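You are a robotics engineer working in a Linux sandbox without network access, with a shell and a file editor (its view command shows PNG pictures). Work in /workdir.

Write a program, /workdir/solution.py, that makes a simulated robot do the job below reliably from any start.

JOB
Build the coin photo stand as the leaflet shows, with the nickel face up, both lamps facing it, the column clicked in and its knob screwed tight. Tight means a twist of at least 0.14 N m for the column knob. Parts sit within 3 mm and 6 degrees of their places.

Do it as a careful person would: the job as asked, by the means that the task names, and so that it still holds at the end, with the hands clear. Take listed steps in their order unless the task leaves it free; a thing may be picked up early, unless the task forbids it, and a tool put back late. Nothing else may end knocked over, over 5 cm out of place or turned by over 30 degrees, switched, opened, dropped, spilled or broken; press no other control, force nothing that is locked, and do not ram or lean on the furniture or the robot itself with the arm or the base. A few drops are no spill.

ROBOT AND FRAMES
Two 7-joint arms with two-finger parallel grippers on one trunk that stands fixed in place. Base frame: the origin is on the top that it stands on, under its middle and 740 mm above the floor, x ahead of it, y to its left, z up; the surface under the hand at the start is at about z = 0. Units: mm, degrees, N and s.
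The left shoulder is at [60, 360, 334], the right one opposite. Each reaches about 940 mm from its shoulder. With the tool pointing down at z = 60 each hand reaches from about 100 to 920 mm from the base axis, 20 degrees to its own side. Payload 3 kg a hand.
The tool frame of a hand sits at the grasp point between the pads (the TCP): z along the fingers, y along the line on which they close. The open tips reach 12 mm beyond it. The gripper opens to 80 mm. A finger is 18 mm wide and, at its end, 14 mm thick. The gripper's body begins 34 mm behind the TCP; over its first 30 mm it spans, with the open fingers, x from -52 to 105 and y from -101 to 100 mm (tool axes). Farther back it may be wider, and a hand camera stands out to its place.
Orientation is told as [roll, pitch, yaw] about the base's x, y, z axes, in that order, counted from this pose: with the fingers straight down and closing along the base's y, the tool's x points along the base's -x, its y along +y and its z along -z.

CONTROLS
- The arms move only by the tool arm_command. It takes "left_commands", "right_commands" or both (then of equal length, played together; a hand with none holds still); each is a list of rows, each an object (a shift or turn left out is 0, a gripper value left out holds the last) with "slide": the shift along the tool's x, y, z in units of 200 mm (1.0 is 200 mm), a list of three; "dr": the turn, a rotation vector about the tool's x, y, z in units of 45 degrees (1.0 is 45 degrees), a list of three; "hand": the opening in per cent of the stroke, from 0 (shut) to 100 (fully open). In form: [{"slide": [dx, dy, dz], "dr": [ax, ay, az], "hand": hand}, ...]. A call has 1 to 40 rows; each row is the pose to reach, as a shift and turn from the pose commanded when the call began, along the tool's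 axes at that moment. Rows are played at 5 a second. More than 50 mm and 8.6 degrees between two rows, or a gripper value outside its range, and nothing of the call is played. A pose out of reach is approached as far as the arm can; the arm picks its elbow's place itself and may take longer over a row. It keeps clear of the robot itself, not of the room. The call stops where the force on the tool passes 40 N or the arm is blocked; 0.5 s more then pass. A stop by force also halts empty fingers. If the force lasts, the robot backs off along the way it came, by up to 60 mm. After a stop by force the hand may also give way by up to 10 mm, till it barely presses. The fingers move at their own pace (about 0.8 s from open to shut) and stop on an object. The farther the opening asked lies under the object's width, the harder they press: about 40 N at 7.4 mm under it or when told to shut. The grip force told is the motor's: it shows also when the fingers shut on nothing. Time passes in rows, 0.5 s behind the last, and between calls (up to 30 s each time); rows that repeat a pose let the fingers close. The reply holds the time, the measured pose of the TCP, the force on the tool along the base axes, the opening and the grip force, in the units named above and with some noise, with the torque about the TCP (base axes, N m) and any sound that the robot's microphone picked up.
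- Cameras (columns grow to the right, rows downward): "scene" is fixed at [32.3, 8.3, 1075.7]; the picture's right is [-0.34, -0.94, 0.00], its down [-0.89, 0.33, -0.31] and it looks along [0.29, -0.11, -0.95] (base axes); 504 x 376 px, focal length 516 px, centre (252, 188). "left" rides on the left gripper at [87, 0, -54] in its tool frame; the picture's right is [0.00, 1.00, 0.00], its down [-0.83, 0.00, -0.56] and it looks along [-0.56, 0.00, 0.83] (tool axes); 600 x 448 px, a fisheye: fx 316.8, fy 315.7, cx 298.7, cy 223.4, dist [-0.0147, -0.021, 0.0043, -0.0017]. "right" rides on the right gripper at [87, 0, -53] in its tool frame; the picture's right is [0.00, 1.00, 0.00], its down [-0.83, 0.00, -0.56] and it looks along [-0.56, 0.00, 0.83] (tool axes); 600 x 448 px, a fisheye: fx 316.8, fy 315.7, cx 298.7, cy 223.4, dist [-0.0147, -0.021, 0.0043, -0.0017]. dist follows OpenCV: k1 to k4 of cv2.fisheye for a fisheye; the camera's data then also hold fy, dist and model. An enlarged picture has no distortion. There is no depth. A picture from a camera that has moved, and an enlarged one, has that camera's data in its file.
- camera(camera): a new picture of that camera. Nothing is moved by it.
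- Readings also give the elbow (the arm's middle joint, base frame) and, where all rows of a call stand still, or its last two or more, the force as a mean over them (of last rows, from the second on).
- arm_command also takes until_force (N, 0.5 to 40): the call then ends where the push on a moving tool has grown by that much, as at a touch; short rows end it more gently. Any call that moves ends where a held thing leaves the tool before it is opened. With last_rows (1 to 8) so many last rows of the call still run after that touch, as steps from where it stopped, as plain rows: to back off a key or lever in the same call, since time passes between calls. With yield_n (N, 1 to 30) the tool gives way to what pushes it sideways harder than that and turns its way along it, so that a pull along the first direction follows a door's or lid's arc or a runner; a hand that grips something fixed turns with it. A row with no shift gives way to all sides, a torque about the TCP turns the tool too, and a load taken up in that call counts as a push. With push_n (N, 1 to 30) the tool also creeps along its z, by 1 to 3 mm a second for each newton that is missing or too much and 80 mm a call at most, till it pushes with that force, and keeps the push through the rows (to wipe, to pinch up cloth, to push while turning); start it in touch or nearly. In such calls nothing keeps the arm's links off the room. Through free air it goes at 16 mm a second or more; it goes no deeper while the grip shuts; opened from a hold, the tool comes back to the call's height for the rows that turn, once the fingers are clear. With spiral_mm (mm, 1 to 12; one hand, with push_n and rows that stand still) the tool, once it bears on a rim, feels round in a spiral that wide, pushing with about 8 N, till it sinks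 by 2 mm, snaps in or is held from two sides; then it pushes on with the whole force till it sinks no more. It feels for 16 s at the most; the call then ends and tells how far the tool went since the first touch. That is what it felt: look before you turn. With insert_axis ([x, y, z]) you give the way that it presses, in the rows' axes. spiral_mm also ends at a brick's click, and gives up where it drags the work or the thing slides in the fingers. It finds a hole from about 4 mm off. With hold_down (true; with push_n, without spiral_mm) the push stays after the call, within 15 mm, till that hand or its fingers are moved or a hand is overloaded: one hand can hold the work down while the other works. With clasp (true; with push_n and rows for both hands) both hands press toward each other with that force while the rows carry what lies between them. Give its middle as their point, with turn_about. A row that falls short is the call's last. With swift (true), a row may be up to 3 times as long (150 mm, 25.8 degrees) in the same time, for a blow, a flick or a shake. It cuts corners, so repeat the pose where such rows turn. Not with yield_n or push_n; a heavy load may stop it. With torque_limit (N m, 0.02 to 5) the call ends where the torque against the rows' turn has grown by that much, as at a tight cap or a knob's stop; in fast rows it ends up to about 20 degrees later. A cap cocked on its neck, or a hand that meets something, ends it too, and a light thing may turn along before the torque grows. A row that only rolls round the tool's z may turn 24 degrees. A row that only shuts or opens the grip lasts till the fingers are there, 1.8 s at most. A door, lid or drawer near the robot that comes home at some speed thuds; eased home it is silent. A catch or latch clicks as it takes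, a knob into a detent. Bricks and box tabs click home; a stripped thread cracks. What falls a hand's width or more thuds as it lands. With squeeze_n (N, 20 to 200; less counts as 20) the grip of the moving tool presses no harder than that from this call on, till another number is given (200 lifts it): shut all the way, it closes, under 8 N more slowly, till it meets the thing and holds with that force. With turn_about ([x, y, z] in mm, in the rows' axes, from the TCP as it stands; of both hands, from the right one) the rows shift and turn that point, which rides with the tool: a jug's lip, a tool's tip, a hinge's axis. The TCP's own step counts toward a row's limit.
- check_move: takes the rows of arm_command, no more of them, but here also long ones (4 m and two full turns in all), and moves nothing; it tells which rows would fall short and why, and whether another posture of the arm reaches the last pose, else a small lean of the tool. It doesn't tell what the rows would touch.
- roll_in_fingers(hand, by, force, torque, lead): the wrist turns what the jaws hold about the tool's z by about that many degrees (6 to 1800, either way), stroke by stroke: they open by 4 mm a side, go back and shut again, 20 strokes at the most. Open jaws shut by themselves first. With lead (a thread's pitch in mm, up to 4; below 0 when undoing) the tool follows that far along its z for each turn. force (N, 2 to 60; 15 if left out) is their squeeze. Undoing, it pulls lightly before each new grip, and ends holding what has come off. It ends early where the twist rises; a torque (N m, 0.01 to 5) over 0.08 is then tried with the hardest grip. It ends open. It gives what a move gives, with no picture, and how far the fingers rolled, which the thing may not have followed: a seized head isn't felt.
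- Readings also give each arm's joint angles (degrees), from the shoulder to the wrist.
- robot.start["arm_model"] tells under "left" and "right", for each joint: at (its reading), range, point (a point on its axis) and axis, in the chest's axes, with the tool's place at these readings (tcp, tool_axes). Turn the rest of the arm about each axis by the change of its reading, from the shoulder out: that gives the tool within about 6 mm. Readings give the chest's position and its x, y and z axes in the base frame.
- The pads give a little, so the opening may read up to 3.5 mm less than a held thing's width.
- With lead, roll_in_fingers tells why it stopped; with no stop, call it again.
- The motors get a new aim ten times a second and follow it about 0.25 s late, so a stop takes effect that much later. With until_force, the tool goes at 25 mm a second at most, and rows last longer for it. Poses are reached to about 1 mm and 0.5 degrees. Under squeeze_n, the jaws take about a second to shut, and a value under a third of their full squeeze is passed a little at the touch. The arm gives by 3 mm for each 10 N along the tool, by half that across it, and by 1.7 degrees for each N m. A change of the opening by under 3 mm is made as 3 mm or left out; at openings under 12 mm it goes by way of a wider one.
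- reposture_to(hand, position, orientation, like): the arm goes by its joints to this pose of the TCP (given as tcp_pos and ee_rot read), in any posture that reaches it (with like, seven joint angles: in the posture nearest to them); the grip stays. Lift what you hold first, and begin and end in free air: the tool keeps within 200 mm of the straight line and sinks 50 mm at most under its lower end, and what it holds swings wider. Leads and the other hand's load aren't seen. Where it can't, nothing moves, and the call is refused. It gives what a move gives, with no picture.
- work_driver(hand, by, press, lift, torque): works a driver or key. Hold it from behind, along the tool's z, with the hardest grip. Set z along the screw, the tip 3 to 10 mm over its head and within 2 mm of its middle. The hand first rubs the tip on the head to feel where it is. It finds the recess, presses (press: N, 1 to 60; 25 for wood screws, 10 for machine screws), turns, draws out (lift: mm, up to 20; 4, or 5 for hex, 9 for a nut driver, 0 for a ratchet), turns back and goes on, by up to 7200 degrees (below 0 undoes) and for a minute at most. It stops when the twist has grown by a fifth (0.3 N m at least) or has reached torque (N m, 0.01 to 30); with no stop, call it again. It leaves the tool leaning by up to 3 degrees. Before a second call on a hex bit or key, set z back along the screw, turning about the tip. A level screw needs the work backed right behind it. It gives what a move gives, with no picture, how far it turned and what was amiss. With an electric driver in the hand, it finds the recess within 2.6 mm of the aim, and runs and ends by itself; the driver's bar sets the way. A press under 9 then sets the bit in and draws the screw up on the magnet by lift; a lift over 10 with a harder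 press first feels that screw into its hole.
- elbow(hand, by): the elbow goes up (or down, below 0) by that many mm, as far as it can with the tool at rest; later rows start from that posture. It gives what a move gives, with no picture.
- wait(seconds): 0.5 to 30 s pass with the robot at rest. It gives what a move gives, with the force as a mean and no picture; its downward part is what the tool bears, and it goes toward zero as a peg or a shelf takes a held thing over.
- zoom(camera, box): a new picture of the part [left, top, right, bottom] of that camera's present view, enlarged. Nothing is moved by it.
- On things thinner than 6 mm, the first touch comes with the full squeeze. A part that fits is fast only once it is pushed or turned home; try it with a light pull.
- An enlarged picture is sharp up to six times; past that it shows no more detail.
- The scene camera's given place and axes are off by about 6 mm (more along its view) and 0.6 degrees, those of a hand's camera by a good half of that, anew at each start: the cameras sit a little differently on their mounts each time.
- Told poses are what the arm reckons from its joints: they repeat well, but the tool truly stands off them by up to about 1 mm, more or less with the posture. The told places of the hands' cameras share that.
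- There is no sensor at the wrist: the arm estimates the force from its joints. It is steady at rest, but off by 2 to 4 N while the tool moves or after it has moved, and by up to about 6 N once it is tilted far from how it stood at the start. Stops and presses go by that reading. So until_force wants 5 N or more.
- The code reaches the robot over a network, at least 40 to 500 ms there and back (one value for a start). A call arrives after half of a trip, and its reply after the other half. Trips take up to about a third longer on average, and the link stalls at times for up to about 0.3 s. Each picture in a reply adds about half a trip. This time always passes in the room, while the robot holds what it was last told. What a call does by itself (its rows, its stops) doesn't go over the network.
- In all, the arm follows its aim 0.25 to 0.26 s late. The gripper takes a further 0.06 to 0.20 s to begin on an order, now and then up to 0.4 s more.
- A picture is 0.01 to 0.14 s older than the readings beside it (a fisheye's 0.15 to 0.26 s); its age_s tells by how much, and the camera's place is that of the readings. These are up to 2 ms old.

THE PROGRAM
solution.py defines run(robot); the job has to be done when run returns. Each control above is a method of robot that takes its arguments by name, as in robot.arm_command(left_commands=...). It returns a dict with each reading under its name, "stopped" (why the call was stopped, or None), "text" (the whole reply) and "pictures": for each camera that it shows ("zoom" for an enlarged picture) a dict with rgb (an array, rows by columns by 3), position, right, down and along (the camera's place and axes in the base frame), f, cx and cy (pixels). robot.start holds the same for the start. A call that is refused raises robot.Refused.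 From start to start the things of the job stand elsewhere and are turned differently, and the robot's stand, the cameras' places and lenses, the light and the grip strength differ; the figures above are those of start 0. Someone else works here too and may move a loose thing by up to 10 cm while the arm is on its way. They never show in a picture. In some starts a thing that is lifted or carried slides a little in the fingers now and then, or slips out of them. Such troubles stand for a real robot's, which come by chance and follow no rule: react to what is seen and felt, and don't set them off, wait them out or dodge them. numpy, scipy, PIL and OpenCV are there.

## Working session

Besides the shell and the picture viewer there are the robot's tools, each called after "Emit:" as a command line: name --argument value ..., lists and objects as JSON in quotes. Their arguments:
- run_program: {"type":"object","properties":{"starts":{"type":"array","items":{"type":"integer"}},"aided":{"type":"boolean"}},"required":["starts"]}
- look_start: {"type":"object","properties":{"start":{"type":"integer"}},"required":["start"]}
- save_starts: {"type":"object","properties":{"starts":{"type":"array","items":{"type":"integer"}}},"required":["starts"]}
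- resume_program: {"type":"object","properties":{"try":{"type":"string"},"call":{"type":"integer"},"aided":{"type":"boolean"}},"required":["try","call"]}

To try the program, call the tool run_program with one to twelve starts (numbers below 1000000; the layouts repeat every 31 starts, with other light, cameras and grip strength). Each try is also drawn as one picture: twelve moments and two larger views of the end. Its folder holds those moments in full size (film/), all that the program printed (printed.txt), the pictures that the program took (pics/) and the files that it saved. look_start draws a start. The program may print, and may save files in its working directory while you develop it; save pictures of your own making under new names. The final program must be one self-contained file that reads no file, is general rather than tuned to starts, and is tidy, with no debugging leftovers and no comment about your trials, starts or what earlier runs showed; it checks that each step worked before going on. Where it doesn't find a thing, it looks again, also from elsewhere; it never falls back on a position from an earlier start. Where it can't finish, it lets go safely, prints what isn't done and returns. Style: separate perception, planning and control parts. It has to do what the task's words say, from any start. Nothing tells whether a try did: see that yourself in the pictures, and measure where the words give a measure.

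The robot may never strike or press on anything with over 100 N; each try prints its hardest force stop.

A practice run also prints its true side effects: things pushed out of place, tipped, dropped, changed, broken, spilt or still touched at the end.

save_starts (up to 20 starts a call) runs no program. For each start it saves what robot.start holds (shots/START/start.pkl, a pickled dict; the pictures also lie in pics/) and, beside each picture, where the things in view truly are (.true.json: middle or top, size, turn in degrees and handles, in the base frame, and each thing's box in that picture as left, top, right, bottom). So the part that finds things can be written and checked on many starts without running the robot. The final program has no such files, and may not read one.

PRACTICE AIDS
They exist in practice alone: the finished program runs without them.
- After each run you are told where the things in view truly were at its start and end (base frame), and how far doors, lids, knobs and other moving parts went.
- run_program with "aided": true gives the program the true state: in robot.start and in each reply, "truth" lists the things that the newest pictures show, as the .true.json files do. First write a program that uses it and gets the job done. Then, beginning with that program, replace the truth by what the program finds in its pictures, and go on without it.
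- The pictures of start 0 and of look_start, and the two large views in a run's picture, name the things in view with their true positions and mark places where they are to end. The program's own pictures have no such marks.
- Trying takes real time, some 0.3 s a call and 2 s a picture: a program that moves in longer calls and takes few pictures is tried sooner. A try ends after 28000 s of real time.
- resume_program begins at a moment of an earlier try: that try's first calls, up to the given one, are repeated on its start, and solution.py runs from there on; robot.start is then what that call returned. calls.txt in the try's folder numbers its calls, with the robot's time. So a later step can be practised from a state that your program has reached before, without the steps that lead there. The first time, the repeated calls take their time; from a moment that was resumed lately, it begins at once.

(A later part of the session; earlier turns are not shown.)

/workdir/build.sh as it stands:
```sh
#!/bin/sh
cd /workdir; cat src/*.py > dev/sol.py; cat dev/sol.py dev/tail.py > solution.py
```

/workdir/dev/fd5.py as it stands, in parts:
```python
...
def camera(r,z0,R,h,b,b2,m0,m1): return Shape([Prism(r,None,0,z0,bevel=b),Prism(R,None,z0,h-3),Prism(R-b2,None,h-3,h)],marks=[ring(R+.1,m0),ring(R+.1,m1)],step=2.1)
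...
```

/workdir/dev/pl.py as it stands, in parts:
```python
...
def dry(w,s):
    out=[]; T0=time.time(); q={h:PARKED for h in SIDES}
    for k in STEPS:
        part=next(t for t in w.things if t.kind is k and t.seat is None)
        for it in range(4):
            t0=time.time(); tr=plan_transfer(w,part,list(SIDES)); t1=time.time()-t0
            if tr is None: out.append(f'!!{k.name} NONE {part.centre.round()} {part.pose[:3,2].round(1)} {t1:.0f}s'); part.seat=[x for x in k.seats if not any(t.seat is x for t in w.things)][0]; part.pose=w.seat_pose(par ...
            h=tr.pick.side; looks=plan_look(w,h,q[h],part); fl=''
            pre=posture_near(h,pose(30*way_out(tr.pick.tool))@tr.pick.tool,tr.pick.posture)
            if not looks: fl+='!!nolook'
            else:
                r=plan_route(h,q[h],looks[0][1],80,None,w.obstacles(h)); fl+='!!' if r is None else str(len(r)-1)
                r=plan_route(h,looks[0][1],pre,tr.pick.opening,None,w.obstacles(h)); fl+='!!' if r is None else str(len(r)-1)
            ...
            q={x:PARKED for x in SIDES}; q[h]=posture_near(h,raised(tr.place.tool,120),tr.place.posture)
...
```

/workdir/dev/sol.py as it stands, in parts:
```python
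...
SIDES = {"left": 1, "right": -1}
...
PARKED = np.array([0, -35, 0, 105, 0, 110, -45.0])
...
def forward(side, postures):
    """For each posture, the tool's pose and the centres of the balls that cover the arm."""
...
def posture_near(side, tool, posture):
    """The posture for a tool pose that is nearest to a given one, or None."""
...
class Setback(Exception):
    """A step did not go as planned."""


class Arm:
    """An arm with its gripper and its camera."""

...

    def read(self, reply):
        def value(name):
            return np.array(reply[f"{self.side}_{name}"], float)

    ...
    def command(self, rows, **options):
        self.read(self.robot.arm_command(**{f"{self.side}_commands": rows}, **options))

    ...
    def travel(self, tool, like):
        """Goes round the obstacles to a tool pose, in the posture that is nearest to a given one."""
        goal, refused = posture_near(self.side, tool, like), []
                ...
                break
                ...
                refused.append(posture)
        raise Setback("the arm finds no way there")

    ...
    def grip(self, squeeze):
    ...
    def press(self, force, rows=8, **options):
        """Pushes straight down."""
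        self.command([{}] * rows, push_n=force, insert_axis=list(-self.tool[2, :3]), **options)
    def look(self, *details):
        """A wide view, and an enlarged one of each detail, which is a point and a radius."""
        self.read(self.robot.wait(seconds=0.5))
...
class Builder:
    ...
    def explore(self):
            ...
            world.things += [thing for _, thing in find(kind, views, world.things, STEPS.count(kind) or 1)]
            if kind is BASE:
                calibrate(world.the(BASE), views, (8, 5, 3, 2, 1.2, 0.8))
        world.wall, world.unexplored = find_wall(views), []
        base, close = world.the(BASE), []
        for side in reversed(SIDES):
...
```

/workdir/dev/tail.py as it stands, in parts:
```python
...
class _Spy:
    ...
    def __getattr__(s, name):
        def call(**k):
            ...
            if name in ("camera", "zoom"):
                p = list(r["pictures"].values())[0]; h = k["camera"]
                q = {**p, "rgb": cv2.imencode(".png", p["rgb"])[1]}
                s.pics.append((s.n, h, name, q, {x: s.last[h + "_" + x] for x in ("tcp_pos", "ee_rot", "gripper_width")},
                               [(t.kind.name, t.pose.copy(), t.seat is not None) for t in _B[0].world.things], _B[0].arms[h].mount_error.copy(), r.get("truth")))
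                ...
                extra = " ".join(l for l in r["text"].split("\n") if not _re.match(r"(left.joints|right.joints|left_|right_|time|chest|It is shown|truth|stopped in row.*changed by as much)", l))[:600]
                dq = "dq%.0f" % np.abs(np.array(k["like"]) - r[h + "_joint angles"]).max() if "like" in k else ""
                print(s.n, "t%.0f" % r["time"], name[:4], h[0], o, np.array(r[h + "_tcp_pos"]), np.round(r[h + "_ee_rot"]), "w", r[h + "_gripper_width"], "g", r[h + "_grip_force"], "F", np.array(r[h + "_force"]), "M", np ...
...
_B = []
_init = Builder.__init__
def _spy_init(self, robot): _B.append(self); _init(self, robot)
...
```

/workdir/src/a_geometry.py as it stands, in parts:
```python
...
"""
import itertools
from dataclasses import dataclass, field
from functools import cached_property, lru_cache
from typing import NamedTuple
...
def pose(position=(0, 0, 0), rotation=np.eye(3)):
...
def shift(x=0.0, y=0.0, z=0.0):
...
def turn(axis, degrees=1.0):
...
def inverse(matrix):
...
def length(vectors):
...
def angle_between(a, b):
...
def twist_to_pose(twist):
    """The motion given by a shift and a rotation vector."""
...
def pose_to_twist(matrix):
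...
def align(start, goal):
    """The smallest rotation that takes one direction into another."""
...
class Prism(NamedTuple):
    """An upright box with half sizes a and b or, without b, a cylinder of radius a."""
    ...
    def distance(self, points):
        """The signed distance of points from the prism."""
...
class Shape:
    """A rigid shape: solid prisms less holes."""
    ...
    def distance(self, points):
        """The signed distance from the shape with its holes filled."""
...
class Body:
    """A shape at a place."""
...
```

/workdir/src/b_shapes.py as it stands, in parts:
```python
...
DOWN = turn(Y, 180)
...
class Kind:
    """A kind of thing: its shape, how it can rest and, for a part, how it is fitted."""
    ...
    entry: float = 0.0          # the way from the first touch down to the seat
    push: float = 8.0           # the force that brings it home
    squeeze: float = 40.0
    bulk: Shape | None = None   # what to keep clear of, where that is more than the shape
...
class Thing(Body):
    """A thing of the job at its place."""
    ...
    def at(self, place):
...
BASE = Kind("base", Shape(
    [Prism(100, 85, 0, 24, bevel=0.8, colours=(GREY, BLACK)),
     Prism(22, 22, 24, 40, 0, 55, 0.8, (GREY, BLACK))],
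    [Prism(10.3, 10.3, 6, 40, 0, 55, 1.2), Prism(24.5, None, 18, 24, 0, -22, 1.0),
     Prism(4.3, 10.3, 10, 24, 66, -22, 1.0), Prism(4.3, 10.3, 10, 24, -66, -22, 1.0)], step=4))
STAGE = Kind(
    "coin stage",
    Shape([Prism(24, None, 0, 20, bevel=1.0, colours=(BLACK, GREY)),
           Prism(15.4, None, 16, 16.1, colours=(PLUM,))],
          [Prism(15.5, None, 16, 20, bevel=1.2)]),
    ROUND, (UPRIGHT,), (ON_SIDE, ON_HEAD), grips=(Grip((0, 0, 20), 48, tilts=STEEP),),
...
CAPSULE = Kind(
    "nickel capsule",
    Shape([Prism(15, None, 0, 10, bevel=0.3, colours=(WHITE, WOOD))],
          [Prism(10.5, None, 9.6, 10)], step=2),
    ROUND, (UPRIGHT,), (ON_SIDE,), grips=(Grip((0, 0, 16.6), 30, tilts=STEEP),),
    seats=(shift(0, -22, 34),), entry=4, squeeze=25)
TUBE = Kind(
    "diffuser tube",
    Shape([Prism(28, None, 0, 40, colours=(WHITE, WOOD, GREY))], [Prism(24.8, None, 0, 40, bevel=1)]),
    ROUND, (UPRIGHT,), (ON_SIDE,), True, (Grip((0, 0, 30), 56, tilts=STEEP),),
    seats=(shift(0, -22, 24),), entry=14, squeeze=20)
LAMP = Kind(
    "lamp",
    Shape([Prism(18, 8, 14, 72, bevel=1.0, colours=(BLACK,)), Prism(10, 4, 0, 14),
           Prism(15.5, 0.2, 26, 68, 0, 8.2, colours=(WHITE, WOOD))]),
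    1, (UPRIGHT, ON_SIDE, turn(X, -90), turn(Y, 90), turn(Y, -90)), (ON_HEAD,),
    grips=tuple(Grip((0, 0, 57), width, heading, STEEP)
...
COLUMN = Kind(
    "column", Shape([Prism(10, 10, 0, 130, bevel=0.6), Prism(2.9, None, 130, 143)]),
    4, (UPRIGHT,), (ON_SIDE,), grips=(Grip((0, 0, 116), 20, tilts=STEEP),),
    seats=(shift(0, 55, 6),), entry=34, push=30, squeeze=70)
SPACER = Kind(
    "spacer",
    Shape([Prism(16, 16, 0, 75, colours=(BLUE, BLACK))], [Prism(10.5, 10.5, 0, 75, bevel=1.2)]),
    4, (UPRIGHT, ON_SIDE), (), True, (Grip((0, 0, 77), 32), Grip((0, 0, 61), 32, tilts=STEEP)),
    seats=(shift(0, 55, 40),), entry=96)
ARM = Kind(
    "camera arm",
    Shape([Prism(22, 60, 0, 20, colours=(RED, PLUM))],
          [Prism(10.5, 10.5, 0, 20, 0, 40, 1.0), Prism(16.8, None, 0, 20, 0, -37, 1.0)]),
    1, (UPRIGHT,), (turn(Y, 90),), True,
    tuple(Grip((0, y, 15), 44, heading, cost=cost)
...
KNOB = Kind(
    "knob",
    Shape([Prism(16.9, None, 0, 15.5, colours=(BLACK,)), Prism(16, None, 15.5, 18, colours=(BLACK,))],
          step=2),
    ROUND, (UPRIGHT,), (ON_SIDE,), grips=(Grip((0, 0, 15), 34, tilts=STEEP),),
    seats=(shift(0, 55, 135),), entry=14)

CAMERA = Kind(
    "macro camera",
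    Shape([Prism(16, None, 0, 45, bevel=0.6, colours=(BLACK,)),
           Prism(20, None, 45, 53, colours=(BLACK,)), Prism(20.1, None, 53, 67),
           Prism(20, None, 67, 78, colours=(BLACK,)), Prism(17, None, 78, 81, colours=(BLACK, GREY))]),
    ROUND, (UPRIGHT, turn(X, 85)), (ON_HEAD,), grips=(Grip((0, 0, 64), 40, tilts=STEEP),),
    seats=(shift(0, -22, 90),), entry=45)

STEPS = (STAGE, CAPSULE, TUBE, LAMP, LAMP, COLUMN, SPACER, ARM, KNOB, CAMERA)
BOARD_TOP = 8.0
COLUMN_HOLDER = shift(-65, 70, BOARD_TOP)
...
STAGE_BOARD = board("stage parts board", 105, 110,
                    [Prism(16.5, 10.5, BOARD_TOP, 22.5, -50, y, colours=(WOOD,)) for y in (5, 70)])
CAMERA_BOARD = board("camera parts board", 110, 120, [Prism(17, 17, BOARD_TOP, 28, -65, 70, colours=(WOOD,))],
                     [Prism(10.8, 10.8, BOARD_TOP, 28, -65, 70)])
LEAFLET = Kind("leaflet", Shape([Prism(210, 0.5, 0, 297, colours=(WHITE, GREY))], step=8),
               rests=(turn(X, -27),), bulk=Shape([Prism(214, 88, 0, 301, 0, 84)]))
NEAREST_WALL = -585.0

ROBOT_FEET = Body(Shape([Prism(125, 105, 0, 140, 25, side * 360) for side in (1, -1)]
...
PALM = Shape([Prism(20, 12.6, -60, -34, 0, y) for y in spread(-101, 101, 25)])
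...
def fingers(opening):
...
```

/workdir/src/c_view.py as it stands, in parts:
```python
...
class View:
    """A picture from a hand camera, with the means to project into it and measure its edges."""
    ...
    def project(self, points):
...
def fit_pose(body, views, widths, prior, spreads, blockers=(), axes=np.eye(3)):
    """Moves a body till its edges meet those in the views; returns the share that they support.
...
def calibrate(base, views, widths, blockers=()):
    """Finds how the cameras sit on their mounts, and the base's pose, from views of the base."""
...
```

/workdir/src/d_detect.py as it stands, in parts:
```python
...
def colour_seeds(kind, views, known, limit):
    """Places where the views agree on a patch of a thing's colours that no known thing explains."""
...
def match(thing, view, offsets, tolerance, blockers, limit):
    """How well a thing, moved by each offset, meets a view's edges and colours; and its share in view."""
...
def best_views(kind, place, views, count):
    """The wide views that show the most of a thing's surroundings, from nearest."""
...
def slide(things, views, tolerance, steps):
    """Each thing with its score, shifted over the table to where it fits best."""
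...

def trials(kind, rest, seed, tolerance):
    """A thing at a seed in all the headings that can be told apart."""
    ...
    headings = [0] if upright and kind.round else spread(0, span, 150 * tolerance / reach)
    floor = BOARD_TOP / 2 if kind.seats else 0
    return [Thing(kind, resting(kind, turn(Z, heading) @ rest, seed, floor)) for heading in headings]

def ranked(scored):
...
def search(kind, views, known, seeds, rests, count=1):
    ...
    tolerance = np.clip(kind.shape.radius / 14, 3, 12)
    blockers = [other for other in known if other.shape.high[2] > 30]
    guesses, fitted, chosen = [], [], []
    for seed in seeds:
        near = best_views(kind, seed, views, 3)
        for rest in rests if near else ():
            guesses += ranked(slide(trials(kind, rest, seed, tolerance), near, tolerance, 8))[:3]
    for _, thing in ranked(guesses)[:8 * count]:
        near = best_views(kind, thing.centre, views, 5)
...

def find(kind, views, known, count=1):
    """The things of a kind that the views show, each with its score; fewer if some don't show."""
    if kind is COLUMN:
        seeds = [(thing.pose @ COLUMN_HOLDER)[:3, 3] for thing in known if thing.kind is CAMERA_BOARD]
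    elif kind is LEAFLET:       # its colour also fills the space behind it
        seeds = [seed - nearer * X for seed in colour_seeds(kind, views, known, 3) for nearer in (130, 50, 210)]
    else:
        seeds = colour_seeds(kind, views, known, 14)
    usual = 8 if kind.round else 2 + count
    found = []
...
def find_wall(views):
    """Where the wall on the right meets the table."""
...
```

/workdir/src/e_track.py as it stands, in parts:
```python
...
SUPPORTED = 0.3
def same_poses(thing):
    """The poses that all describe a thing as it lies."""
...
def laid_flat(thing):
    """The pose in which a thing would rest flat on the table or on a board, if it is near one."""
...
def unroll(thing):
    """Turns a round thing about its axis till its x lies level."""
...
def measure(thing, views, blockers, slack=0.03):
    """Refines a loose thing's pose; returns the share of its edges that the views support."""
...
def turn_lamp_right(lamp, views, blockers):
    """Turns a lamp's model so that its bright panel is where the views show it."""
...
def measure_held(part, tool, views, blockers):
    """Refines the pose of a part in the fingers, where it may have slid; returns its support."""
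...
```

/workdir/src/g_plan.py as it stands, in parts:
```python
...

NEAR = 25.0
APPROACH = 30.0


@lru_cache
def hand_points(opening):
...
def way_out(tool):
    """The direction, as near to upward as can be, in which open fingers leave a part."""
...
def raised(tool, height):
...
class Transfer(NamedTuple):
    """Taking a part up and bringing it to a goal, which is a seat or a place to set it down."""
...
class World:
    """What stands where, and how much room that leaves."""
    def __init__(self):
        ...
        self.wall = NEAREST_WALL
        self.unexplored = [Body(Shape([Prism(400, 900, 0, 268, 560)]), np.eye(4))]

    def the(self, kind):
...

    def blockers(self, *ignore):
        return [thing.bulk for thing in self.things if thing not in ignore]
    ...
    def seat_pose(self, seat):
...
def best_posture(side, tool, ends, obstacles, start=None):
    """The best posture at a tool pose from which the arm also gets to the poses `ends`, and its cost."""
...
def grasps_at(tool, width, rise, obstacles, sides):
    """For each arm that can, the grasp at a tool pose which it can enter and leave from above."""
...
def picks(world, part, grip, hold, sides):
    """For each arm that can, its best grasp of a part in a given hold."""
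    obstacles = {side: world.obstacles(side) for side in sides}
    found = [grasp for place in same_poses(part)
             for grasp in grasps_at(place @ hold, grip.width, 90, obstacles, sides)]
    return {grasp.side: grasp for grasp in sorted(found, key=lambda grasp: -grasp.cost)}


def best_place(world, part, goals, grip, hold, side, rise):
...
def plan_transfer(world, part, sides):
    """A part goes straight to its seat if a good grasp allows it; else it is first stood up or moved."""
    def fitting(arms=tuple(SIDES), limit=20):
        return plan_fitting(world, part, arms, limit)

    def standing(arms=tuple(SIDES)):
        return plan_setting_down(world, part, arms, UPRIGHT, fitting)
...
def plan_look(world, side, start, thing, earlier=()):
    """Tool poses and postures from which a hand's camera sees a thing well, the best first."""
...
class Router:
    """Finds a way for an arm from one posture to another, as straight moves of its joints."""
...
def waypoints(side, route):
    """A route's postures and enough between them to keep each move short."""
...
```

View /workdir/dev/m.png

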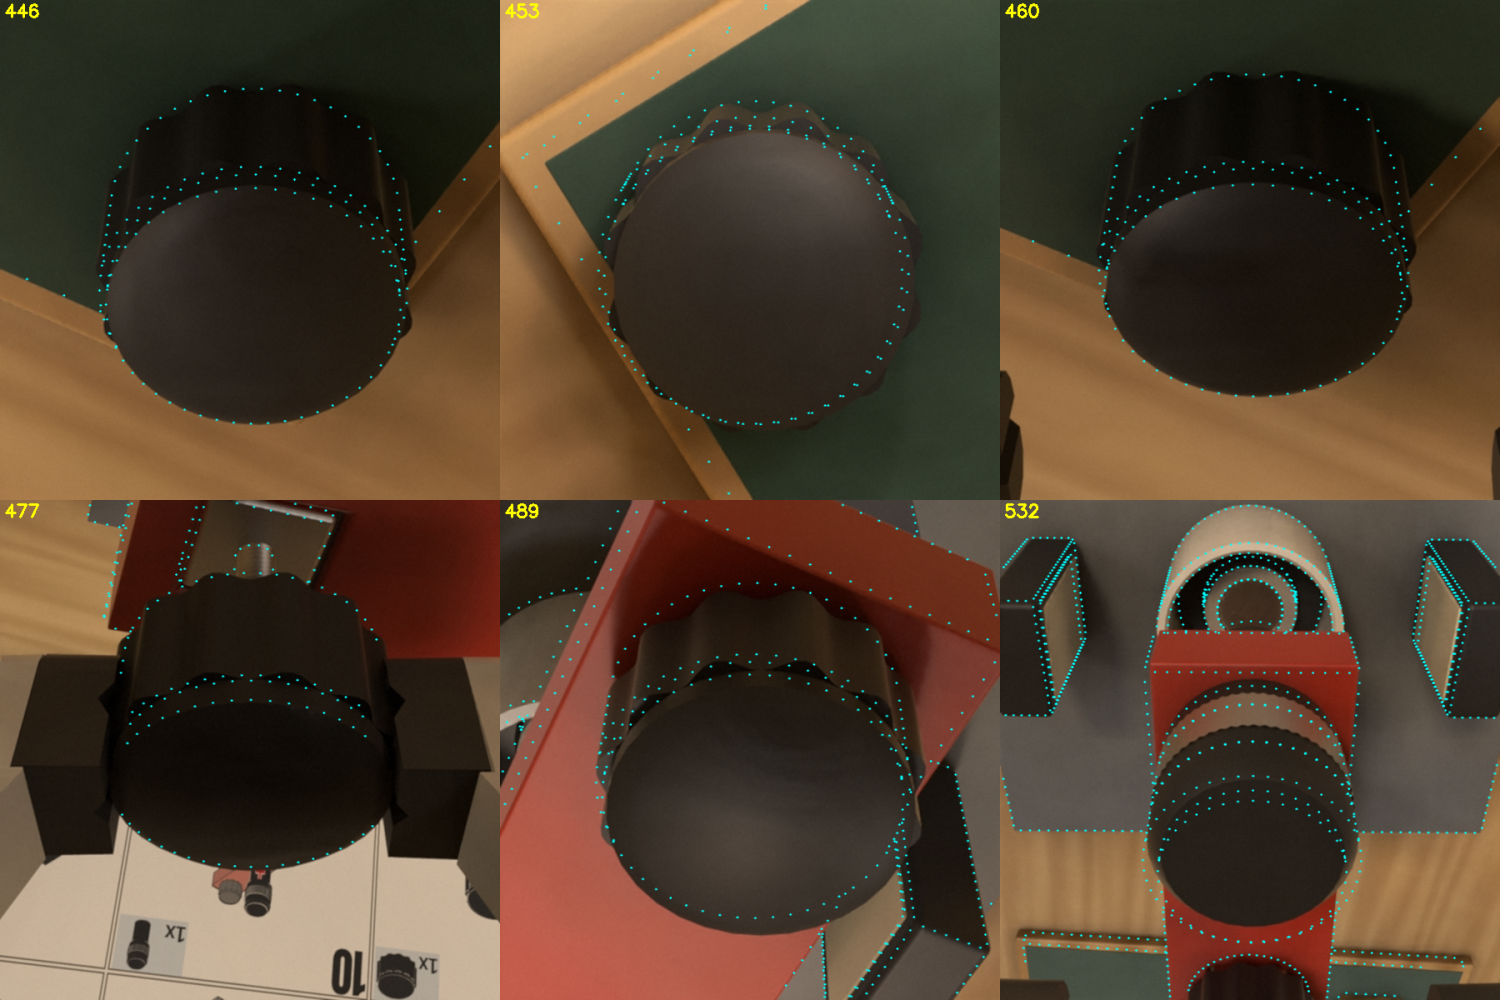

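```bash
cd /workdir && cat > src/h_control.py <<'E'


# ======================================================================================
# Control: one arm
# ======================================================================================

STROKE = 80.0
FAST, SLOW, CREEP = 30.0, 5.0, 2.0      # mm for each row of a move


class Setback(Exception):
    """A step did not go as planned."""


class Misplaced(Setback):
    """A thing is not where it was."""

    def __init__(self, thing):
        super().__init__(f"the {thing.kind.name} is not where it was")
        self.thing = thing


class Arm:
    """An arm with its gripper and its camera."""

    def __init__(self, robot, side, world):
        self.robot, self.side, self.world = robot, side, world
        self.mount_error = np.eye(4)
        self.held = self.hold = self.width = None       # the part in the fingers, its pose there, its width
        self.commanded, self.heard = np.eye(4), ""
        self.read(robot.start)

    def read(self, reply):
        """Takes in a reply's readings and notices a part that has left the fingers."""
        def value(name):
            return np.array(reply[f"{self.side}_{name}"], float)

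        rotation = Rotation.from_euler("xyz", value("ee_rot"), degrees=True).as_matrix()
        self.tool = pose(value("tcp_pos"), rotation) @ DOWN
        self.opening, self.stopped, self.text = float(value("gripper_width")), reply["stopped"], reply["text"]
        self.world.postures[self.side] = self.posture = value("joint angles")
        self.heard += " ".join(line for line in self.text.splitlines() if line.startswith("heard"))
        if np.abs(pose_to_twist(inverse(self.commanded) @ self.tool)).max() > 2:
            self.commanded = self.tool
        if self.held:
            part, self.held.pose = self.held, self.tool @ self.hold
            if self.opening < self.width - 6:
                self.held = None
                raise Misplaced(part)

    def command(self, rows, **options):
        self.read(self.robot.arm_command(**{f"{self.side}_commands": rows}, **options))

    def rest(self, seconds):
        self.read(self.robot.wait(seconds=seconds))

    def move(self, goal, pace=FAST, **options):
        """Moves the tool along a straight line; returns whether nothing stopped it."""
        start = self.commanded
        twist = pose_to_twist(inverse(start) @ goal)
        count = int(max(length(twist[:3]) / pace, length(twist[3:]) / min(pace, 6))) + 1
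        line = [start @ twist_to_pose(twist * (index + 1) / count) for index in range(count)]
        for first in range(0, count, 40):
            steps = [pose_to_twist(inverse(self.commanded) @ place) for place in line[first:first + 40]]
            self.commanded = line[first:first + 40][-1]
            self.command([{"slide": list(step[:3] / 200), "dr": list(step[3:] / 45)} for step in steps], **options)
            if self.stopped:
                done = (inverse(start) @ self.tool)[:3, 3] @ twist[:3] / (twist[:3] @ twist[:3] + 1e-9)
                self.commanded = start @ twist_to_pose(twist * np.clip(done, 0, 1))
                self.rest(0.5)
                return False
        return True

    def go(self, goal, pace=FAST):
        """A straight move that is to meet nothing."""
        if not self.move(goal, pace):
            raise Setback("the hand met something")

    def travel(self, tool, like):
        """Goes round the obstacles to a tool pose, in the posture that is nearest to a given one."""
        goal, refused = posture_near(self.side, tool, like), []
        load = self.held and Body(self.held.shape, self.hold)
        obstacles = self.world.obstacles(self.side, self.held, parked=False)
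        while goal is not None and len(refused) < 5:
            route = Router(self.side, self.posture, goal, self.opening, load, obstacles, refused).plan()
            if route is None:
                break
            try:
                for posture in waypoints(self.side, route):
                    self.take_posture(posture)
                return
            except self.robot.Refused:
                refused.append(posture)
        raise Setback("the arm finds no way there")

    def take_posture(self, posture):
        tool = forward(self.side, posture)[0][0]
        angles = Rotation.from_matrix((tool @ DOWN)[:3, :3]).as_euler("xyz", degrees=True)
        reply = self.robot.reposture_to(hand=self.side, position=list(tool[:3, 3]), orientation=list(angles),
                                        like=list(posture))
        self.commanded = tool
        self.read(reply)
        if self.stopped:
            self.rest(1)
            raise Setback("the arm met something")

    def park(self):
        if np.abs(self.posture - PARKED).max() > 8:
            self.travel(forward(self.side, PARKED)[0][0], PARKED)

    def open(self, opening):
        self.held = None
        self.command([{"hand": 100 * min(opening / STROKE, 1)}])

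    def take(self, part, width):
        """Shuts the fingers on a part."""
        self.command([{"hand": 0}] * 4, squeeze_n=part.kind.squeeze)
        if not -4.5 < self.opening - width < 2.5:
            raise Setback(f"the fingers did not close on the {part.kind.name}")
        self.held, self.hold, self.width = part, inverse(self.tool) @ part.pose, self.opening

    def press(self, force, **options):
        """Pushes straight down."""
        self.commanded = np.eye(4)
        self.command([{}] * 8, push_n=force, insert_axis=list(-self.tool[2, :3]), **options)

    def screw(self, torque, lead):
        """Turns what the fingers hold, for a while or till it is tight."""
        self.held, self.commanded = None, np.eye(4)
        self.read(self.robot.roll_in_fingers(hand=self.side, by=1800, force=20, torque=torque, lead=lead))

    def look(self, *details):
        """A wide view, and an enlarged one of each detail, which is a point and a radius."""
        self.rest(0.5)
        hand = [Body(fingers(self.opening), self.tool), Body(PALM, self.tool)]
        wide = View(self.robot.camera(camera=self.side)["pictures"][self.side], self.mount_error, hand)
        views = [wide]
        for point, radius in details:
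            middle = wide.project(point)
            half = max(30, radius * wide.focal[0] / length(point - wide.pose[:3, 3]))
            corners = np.clip([middle - half, middle + half], 0, wide.size)
            if np.all(corners[1] - corners[0] > 30):
                reply = self.robot.zoom(camera=self.side, box=[int(value) for value in corners.flat])
                views.append(View(reply["pictures"]["zoom"], self.mount_error, hand))
        return views
E
cat > src/i_task.py <<'E'


# ======================================================================================
# Control: looking round
# ======================================================================================

CLEAR_HEIGHT = 330.0
# Places of the left tool (x, y, yaw, pitch) from which its camera overlooks the table.
SURVEYS = (((393, 430, 0, 20), (484, 300, 0, 33), (350, 170, 0, 17), (452, 30, 0, 28)),
           ((330, 400, -40, 5), (520, 380, -60, 15), (480, 150, -120, 10), (300, 60, -60, 10)))
SEARCH_ORDER = (BASE, LEAFLET, STAGE_BOARD, CAMERA_BOARD, ARM, SPACER, STAGE, COLUMN, CAMERA, TUBE, CAPSULE,
                KNOB, LAMP)


def note(*words):
    pass


def detail(thing):
    return thing.centre, thing.shape.radius + 8


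class Scout:
    """Moves the hands' cameras about and keeps the model of the world up to date."""

    def __init__(self, robot):
        self.world = World()
        self.arms = {side: Arm(robot, side, self.world) for side in SIDES}
        self.arm = self.arms["left"]

    def use(self, side):
        """Makes one arm the working arm; the other gets out of its way."""
        for arm in self.arms.values():
            if arm.side != side:
                arm.park()
        self.arm = self.arms[side]
        return self.arm

    def survey(self, stations):
        """Views of the whole table from above."""
        views = []
        for side in sorted(SIDES, key=lambda side: side != self.arm.side):
            if self.arm.held and side != self.arm.side:
                continue
            arm, sign = self.use(side), SIDES[side]
            for x, y, yaw, pitch in stations:
                tool = shift(x, sign * y, 318) @ turn(Z, sign * yaw) @ turn(Y, pitch) @ DOWN
                posture = best_posture(side, tool, [], self.world.obstacles(side), arm.posture)[0]
                if posture is not None:
                    arm.travel(tool, posture)
                    views += arm.look()
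        return views

    def view(self, thing, earlier, details=1):
        """Views of a thing from a good place that differs from the earlier ones."""
        arm = self.arm
        for tool, posture in plan_look(self.world, arm.side, arm.posture, thing, earlier):
            with suppress(NoWay):
                arm.travel(tool, posture)
                return arm.look(*[detail(thing)] * details)
        return []

    def missing(self):
        return [kind for kind in SEARCH_ORDER if self.world.count(kind) < max(1, STEPS.count(kind))]

    def search(self, views, hints=()):
        """Looks in some views for all things whose place isn't known."""
        world = self.world
        for kind in self.missing():
            wanted = max(1, STEPS.count(kind)) - world.count(kind)
            for score, thing in find(kind, views, world.things, wanted, hints):
                note("found", kind.name, score, thing.centre, thing.pose[:3, 2])
                world.add(thing)

    def explore(self):
        """Finds all things, and how the cameras sit on their mounts."""
        world = self.world
        for arm in self.arms.values():
            arm.go(raised(arm.tool, max(0, CLEAR_HEIGHT - arm.tool[2, 3])))
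        views = []
        for stations in SURVEYS:
            views += self.survey(stations)
            if not world.count(BASE):
                world.things = [thing for _, thing in find(BASE, views, [])]
                for base in world.things:
                    calibrate(base, views, (8, 5, 3, 2, 1.2, 0.8))
            self.search(views)
            if not self.missing():
                break
        if not world.count(BASE) or not world.count(LEAFLET):
            raise Setback("the stand's base or the leaflet can't be found")
        world.wall, world.unexplored = find_wall(views), [LOW_LAYER] * bool(self.missing())
        base = world.the(BASE)
        for side in sorted(SIDES, key=lambda side: side != self.arm.side):
            self.use(side)
            close = []
            for _ in range(3):
                close += self.view(base, close)
            views += close
        calibrate(base, views, (2, 1.2, 0.8, 0.5, 0.35), world.blockers(base))
        self.search(views)
        world.unexplored = []
        for part in world.loose_parts():
            measure(part, best_views(part.kind, part.centre, views, 8), world.blockers(part))
            if part.kind is LAMP:
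                turn_lamp_right(part, views, world.blockers(part))

    def check_others(self, views, *ignore):
        """Raises if a view shows that a thing near the hand has been moved."""
        for thing in self.world.loose_parts():
            if thing not in ignore and has_left(thing, views[:1], self.world.blockers(thing)):
                raise Misplaced(thing)

    def find_again(self, last_seen=None):
        """Looks for what is missing: first round where it was last seen, then all over the table."""
        world, views = self.world, []
        world.unexplored = [LOW_LAYER]
        hints = [last_seen.centre] if last_seen else []
        for stations in (None, *SURVEYS)[not last_seen:]:
            if stations:
                views += self.survey(stations)
            for _ in range(0 if stations else 3):
                views += self.view(Thing(SURROUNDINGS, pose(last_seen.centre * (1, 1, 0))), views, 0)
            world.things = [thing for thing in world.things if thing is self.arm.held or thing.seat is not None
                            or not thing.kind.seats or not has_left(thing, views, world.blockers(thing))]
            self.search(views, hints)
            if not self.missing():
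                break
        world.unexplored = []


# ======================================================================================
# Control: the job
# ======================================================================================

HOVER = 9.0
SEATED = 1.5
KNOB_TORQUE, KNOB_LEAD = 0.22, 1.0


class Builder(Scout):
    """Carries out the leaflet's steps."""

    def build(self):
        """Returns the steps that are not done."""
        self.explore()
        for index, kind in enumerate(STEPS):
            if not self.fit(kind, STEPS[:index + 1].count(kind)):
                return STEPS[index:]
        return ()

    def fit(self, kind, count):
        """Brings parts of a kind to their seats till so many are there; returns whether it did."""
        world, lost = self.world, None
        for attempt in range(10):
            note("==", kind.name, attempt)
            try:
                if attempt:
                    self.withdraw()
                if lost or world.count(kind) < count or not world.count(BASE):
                    last_seen, lost = lost, None
                    self.find_again(last_seen)
                parts = [part for part in world.loose_parts() if part.kind is kind]
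                if parts and world.count(BASE):
                    self.deliver(self.fetch(parts[attempt // 3 % len(parts)], max(0.3, 0.48 - 0.05 * attempt)))
            except Misplaced as error:
                note("SETBACK", error)
                lost = error.thing
                world.forget(lost)
            except Setback as error:
                note("SETBACK", error)
            if sum(thing.kind is kind and thing.seat is not None for thing in world.things) >= count:
                return True
        return False

    def withdraw(self):
        """Puts back what the hand holds and lifts the hand off the work."""
        arm = self.arm
        if arm.held:
            arm.move(raised(arm.tool, 20), SLOW)
            self.deliver(self.way_back)
        if arm.opening < 8:
            arm.open(30)
        if arm.tool[2, 3] < 220:
            arm.move(pose(40 * way_out(arm.tool)) @ arm.tool, SLOW)

    def plan(self, part, sides):
        unroll(part)
        transfer = plan_transfer(self.world, part, sides)
        if transfer is None:
            raise Setback(f"there is no way to grasp the {part.kind.name}")
        return transfer

    def inspect(self, part, views, earlier, needed):
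        """Refines a part's pose from new and earlier views, if it is still there."""
        blockers = self.world.blockers(part)
        trial = part.at(part.pose)
        support = measure(trial, views, blockers)
        note("inspect", support, trial.centre - part.centre)
        if support < needed or length(trial.centre - part.centre) > 8:
            raise Misplaced(part)
        self.check_others(views, part)
        if length(trial.centre - part.centre) > 3 and earlier:
            part.pose, earlier = trial.pose, []
        measure(part, views + earlier, blockers)
        return views + earlier

    def fetch(self, part, needed):
        """Takes a part up; returns the transfer that is planned for it."""
        world, views = self.world, []
        arm = self.use(self.plan(part, {side: 1.5 * (side != self.arm.side) for side in SIDES}).pick.side)
        for index in range(2):
            if index == 0 or laid_flat(part) is None:
                new = self.view(part, views)
                views = self.inspect(part, new, views, needed) if new else views
        if part.kind is LAMP:
            turn_lamp_right(part, views, world.blockers(part))
        transfer = self.plan(part, {side: 5 * (side != arm.side) for side in SIDES})
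        pick, arm = transfer.pick, self.use(transfer.pick.side)
        note("plan", arm.side, transfer.cost, "tilts", angle_between(pick.tool[:3, 2], -Z), angle_between(transfer.place.tool[:3, 2], -Z), "seat" if transfer.seat is not None else transfer.goal[:3, 3])
        part.pose = pick.tool @ transfer.hold
        world.tried.append(pick.tool)
        arm.open(pick.opening)
        arm.travel(pose(APPROACH * way_out(pick.tool)) @ pick.tool, pick.posture)
        self.inspect(part, arm.look(detail(part)), views, needed)
        tool = part.pose @ inverse(transfer.hold)
        arm.go(pose((APPROACH - 5) * way_out(tool)) @ tool, SLOW)
        if not arm.move(tool, SLOW, until_force=10):
            raise Setback("the fingers met something")
        self.way_back = Transfer(pick, pick, transfer.grip, part.pose, None, 0)
        try:
            arm.take(part, transfer.grip.width)
        except Setback:
            arm.open(pick.opening + 10)
            raise
        arm.go(raised(arm.commanded, 30), SLOW)
        arm.go(raised(arm.commanded, 30))
        return transfer

    def aim(self, transfer):
        """Measures the held part and its seat in the same views; returns the part's goal."""
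        world, arm, part = self.world, self.arm, self.arm.held
        views = arm.look((part.pose[:3, 3], length(part.shape.high[:2]) + 14), detail(part))
        before = arm.hold
        support = measure_held(part, arm.tool, views, world.blockers(part))
        arm.hold = inverse(arm.tool) @ part.pose
        note("held", support, pose_to_twist(arm.hold @ inverse(before)))
        if transfer.seat is None:
            return transfer.goal
        base = world.the(BASE)
        trial = base.at(base.pose)
        support = measure_base(trial, views, world.blockers(base))
        note("base", support, pose_to_twist(inverse(base.pose) @ trial.pose))
        if support < 0.35:
            raise Misplaced(base)
        world.move_base(trial.pose)
        seat = world.seat_pose(transfer.seat)
        if part.kind is CAMERA:
            guide = world.the(ARM)
            support = fit_pose(guide, views, (2, 1.2, 0.7, 0.45), guide.pose, (1.5, 1.5, 0.3, 0.3, 0.3, 2), world.blockers(guide))
            note("guide", support, pose_to_twist(inverse(world.seat_pose(guide.seat)) @ guide.pose))
            seat[:2, 3] = (guide.pose @ inverse(guide.seat) @ transfer.seat)[:2, 3]
        return min((seat @ twin for twin in part.kind.twins), key=lambda goal: np.abs(goal - transfer.goal)[:3, :3].sum())

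    def lower(self, goal, entry):
        """Lowers the held part onto or into its goal till it meets something."""
        arm, part = self.arm, self.arm.held
        arm.go(raised(goal, entry + 5) @ inverse(arm.hold), SLOW)
        miss = (goal[:3, 3] - part.pose[:3, 3]) * (1, 1, 0)
        note("miss", miss)
        line = pose(miss * (np.abs(miss) > 0.6)) @ goal @ inverse(arm.hold)
        if arm.move(raised(line, max(entry - 12, -5)), CREEP, until_force=9) and entry > 7:
            arm.move(raised(line, -5), 4, until_force=11)
        note("down", pose_to_twist(inverse(goal) @ part.pose))

    def insert(self, transfer):
        """Brings the held part home; returns its goal, or None if it doesn't go in."""
        arm, part, kind = self.arm, self.arm.held, self.arm.held.kind

        def gap():
            note("gap", pose_to_twist(inverse(goal) @ part.pose))
            return part.pose[2, 3] - goal[2, 3] - kind.thread

        goal = self.aim(transfer)
        arm.go(raised(goal, kind.entry + HOVER) @ inverse(arm.hold), SLOW)
        goal, arm.heard = self.aim(transfer), ""
        self.lower(goal, kind.entry)
        if gap() > SEATED:
            arm.press(14)
        if gap() > SEATED:
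            self.aim(transfer)
        if gap() > max(SEATED, kind.entry - kind.thread - 4):
            arm.press(14, spiral_mm=3)
        elif gap() > SEATED:
            arm.press(kind.push)
        if kind is COLUMN and gap() < 6:
            for _ in range(3):
                if "snap" not in arm.heard:
                    arm.press(kind.push)
            return goal if "snap" in arm.heard else None
        return goal if gap() < SEATED else None

    def tighten(self):
        """Screws the knob down; returns whether it got tight."""
        for _ in range(5):
            self.arm.screw(KNOB_TORQUE, KNOB_LEAD)
            if self.arm.stopped or "stop" in self.arm.text:
                return True
        return False

    def deliver(self, transfer):
        """Carries the held part to its seat or to a place to set it down, and lets it go there."""
        arm, part = self.arm, self.arm.held
        entry = part.kind.entry if transfer.seat is not None else 0
        like = posture_near(arm.side, raised(transfer.place.tool, entry + 28), transfer.place.posture)
        arm.travel(raised(transfer.goal, entry + 28) @ inverse(arm.hold), like)
        if transfer.seat is None:
            goal = self.aim(transfer)
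            self.lower(goal, 0)
        else:
            for _ in range(3):
                goal = self.insert(transfer)
                if goal is not None:
                    break
                arm.go(raised(arm.tool, transfer.goal[2, 3] + entry + 22 - part.pose[2, 3]), SLOW)
            else:
                raise Setback(f"the {part.kind.name} doesn't go in")
        tight = part.kind is not KNOB or transfer.seat is None or self.tighten()
        arm.open(transfer.place.opening)
        part.pose = goal
        arm.go(pose(25 * way_out(arm.tool)) @ arm.tool, SLOW)
        arm.go(pose(30 * way_out(arm.tool)) @ arm.commanded)
        self.world.tried = []
        if transfer.seat is not None:
            if not (tight and is_seated(part, arm.look(detail(part)), self.world.blockers(part))):
                raise Misplaced(part)
            part.seat = transfer.seat


def run(robot):
    builder, undone = Builder(robot), STEPS
    try:
        undone = builder.build()
    except Setback as error:
        print(f"Stopped: {error}.")
    with suppress(Setback):
        if undone:
            builder.withdraw()
        builder.arm.park()
    print("Not fitted: " + ", ".join(kind.name for kind in undone) if undone else "The stand is built.")
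E
python - <<'E'
import re
def sub(p,*pairs):
    s=open(p).read()
    for a,b in pairs:
        assert a in s,(p,a)
        s=s.replace(a,b)
    open(p,'w').write(s)
sub('/workdir/src/a_geometry.py',("import itertools\nfrom dataclasses import dataclass, field","import itertools\nfrom contextlib import suppress\nfrom dataclasses import dataclass"))
sub('/workdir/src/h_control.py',('''class Misplaced(Setback):''','''class NoWay(Setback):
    """An arm can't get to a place."""


class Misplaced(Setback):'''),('raise Setback("the arm finds no way there")','raise NoWay("the arm finds no way there")'))
sub('/workdir/src/b_shapes.py',
("    push: float = 8.0           # the force that brings it home\n","    thread: float = 0.0         # the part of that way which it has to be screwed\n    push: float = 20.0          # the most force that it is pushed home with\n"),
("seats=(shift(0, 55, 135),), entry=14)","seats=(shift(0, 55, 135),), entry=14, thread=7)"),
("seats=(shift(0, -22, 90),), entry=45)","seats=(shift(0, -22, 86.5),), entry=48.5)"),
("NEAREST_WALL = -585.0\n","""SURROUNDINGS = Kind("surroundings", Shape([Prism(100, None, 0, 20)], step=20))
NEAREST_WALL = -585.0
"""))
sub('/workdir/src/g_plan.py',
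("""        self.unexplored = [Body(Shape([Prism(400, 900, 0, 268, 560)]), np.eye(4))]
""","""        self.unexplored = [HIGH_LAYER]
        self.tried = []             # the grasps that have been tried for the present step
        self.fitted = []            # the parts on the base while its place isn't known
"""),
("""    def blockers(self, *ignore):""",'''    def count(self, kind):
        return sum(thing.kind is kind for thing in self.things)

    def loose_parts(self):
        return [thing for thing in self.things if thing.kind.seats and thing.seat is None]

    def forget(self, thing):
        self.things.remove(thing)

    def add(self, thing):
        self.things.append(thing)
        if thing.kind is BASE:
            for part in self.things:
                if part.seat is not None:
                    part.pose = thing.pose @ part.seat

    def move_base(self, place):
        """Gives the base a new pose; the parts on it go along."""
        base = self.the(BASE)
        motion = place @ inverse(base.pose)
        for thing in self.things:
            if thing is base or thing.seat is not None:
                thing.pose = motion @ thing.pose

    def blockers(self, *ignore):'''),
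("        self.fitted = []            # the parts on the base while its place isn't known\n",""),
("APPROACH = 30.0\n","""APPROACH = 30.0
# The room above the table that may be taken by anything, and by a loose part.
HIGH_LAYER, LOW_LAYER = (Body(Shape([Prism(400, 900, 0, height, 530)]), np.eye(4)) for height in (268, 160))
"""),
("""    obstacles = {side: world.obstacles(side) for side in sides}
    found = [grasp for place in same_poses(part)
             for grasp in grasps_at(place @ hold, grip.width, 90, obstacles, sides)]
""","""    obstacles = {side: world.obstacles(side) for side in sides}
    found = [grasp for place in same_poses(part)
             for grasp in grasps_at(place @ hold, grip.width, 90, obstacles, list(sides))]
    found = [grasp._replace(cost=grasp.cost + sides[grasp.side] + 2 * sum(
        np.abs(pose_to_twist(inverse(tool) @ grasp.tool)).max() < 12 for tool in world.tried)) for grasp in found]
"""),
("def fitting(arms=tuple(SIDES), limit=20):","def fitting(arms=EITHER, limit=20):"),
("def standing(arms=tuple(SIDES)):","def standing(arms=EITHER):"),
("NEAR = 25.0\n","NEAR = 25.0\nEITHER = dict.fromkeys(SIDES, 0)        # the arms that may be used, each with its cost\n"))
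sub('/workdir/src/d_detect.py',
("def trials(kind, rest, seed, tolerance):","def trials(kind, rest, seed, tolerance, floor):"),
("    floor = BOARD_TOP / 2 if kind.seats else 0\n",""),
("""        for rest in rests if near else ():
            guesses += ranked(slide(trials(kind, rest, seed, tolerance), near, tolerance, 8))[:3]
""","""        on_base = any(other.kind is BASE and other.distance(seed * (1, 1, 0) + 12 * Z) < 0 for other in known)
        floor = 0 if not kind.seats else BASE.shape.solids[0].z1 if on_base else BOARD_TOP / 2
        for rest in rests if near else ():
            guesses += ranked(slide(trials(kind, rest, seed, tolerance, floor), near, tolerance, 8))[:3]
"""),
("def find(kind, views, known, count=1):","def find(kind, views, known, count=1, hints=()):"),
("""        seeds = [(thing.pose @ COLUMN_HOLDER)[:3, 3] for thing in known if thing.kind is CAMERA_BOARD]
""","""        seeds = [(thing.pose @ COLUMN_HOLDER)[:3, 3] for thing in known if thing.kind is CAMERA_BOARD]
        seeds += [hint + 45 * (x * X + y * Y) for hint in hints for x in range(-2, 3) for y in range(-2, 3)]
"""),
("""        seeds = colour_seeds(kind, views, known, 14)
""","""        seeds = [*hints, *colour_seeds(kind, views, known, 14)]
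"""),
("""    blockers = [other for other in known if other.shape.high[2] > 30]
""","""    if kind is BASE:
        known = [other for other in known if other.seat is None]
    blockers = [other for other in known if other.shape.high[2] > 30]
"""))
open('/workdir/src/e_track.py','a').write('''

def measure_base(base, views, blockers):
    """Refines the pose of the base, which stands flat on the table; returns its support."""
    level = pose(base.pose[:3, 3] * (1, 1, 0), (align(base.pose[:3, 2], Z) @ base.pose)[:3, :3])
    return fit_pose(base, views, (3, 1.8, 1, 0.5), level, (4, 4, 0.3, 0.08, 0.08, 3), blockers)


def is_seated(part, views, blockers):
    """Whether the views show a part where it should be, all the way down and upright."""
    tried = []
    for height in (0, part.kind.entry / 2, part.kind.entry):
        trial = part.at(shift(z=height) @ part.pose)
        support = fit_pose(trial, views, (3, 1.8, 1, 0.5), trial.pose, (0.4, 0.4, 4, 1, 1, 2), blockers)
        tried.append((support - 0.04 * bool(tried), trial))
    support, seen = ranked(tried)[0]
    note("seated", support, pose_to_twist(inverse(part.pose) @ seen.pose))
    if part.kind is LAMP:
        turn_lamp_right(seen, views, blockers)
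    off = pose_to_twist(inverse(part.pose) @ seen.pose)
    return support > SUPPORTED and length(seen.centre - part.centre) < 3 and length(off[3:]) < 6


def has_left(thing, views, blockers):
    """Whether the views that show a thing's place well agree that it isn't there."""
    scores = [match(thing, view, np.zeros((1, 3)), 3, blockers, 200) for view in views
              if length(view.pose[:3, 3] - thing.centre) < 450]
    scores = [score[0] for score, share in scores if share > 0.7]
    return bool(scores) and max(scores) < 0.16
''')
sub('/workdir/dev/tail.py',("_init = Builder.__init__","_init = Scout.__init__"))
sub('/workdir/dev/pl.py',("plan_transfer(w,part,list(SIDES))","plan_transfer(w,part,EITHER)"))
E
./build.sh; cd dev; python -c "import sol"; python pl.py 8
```

```text
8 7s stag r c3 t0/0 r223 1+1s | caps r c6 t0/0 r132 1+0s | tube r c1 t0/0 r112 0+0s | lamp r c1 t0/0 r112 0+0s | lamp r c7 t15/15 r123 1+1s | colu l c1 t0/0 r221 0+1s | spac l c6 t0/0 r112 1+0s | arm l c2 t0/0 r112 0+0s | knob l c7 t0/0 r111 0+0s | came l c2 t0/0 r112 0+0s
```

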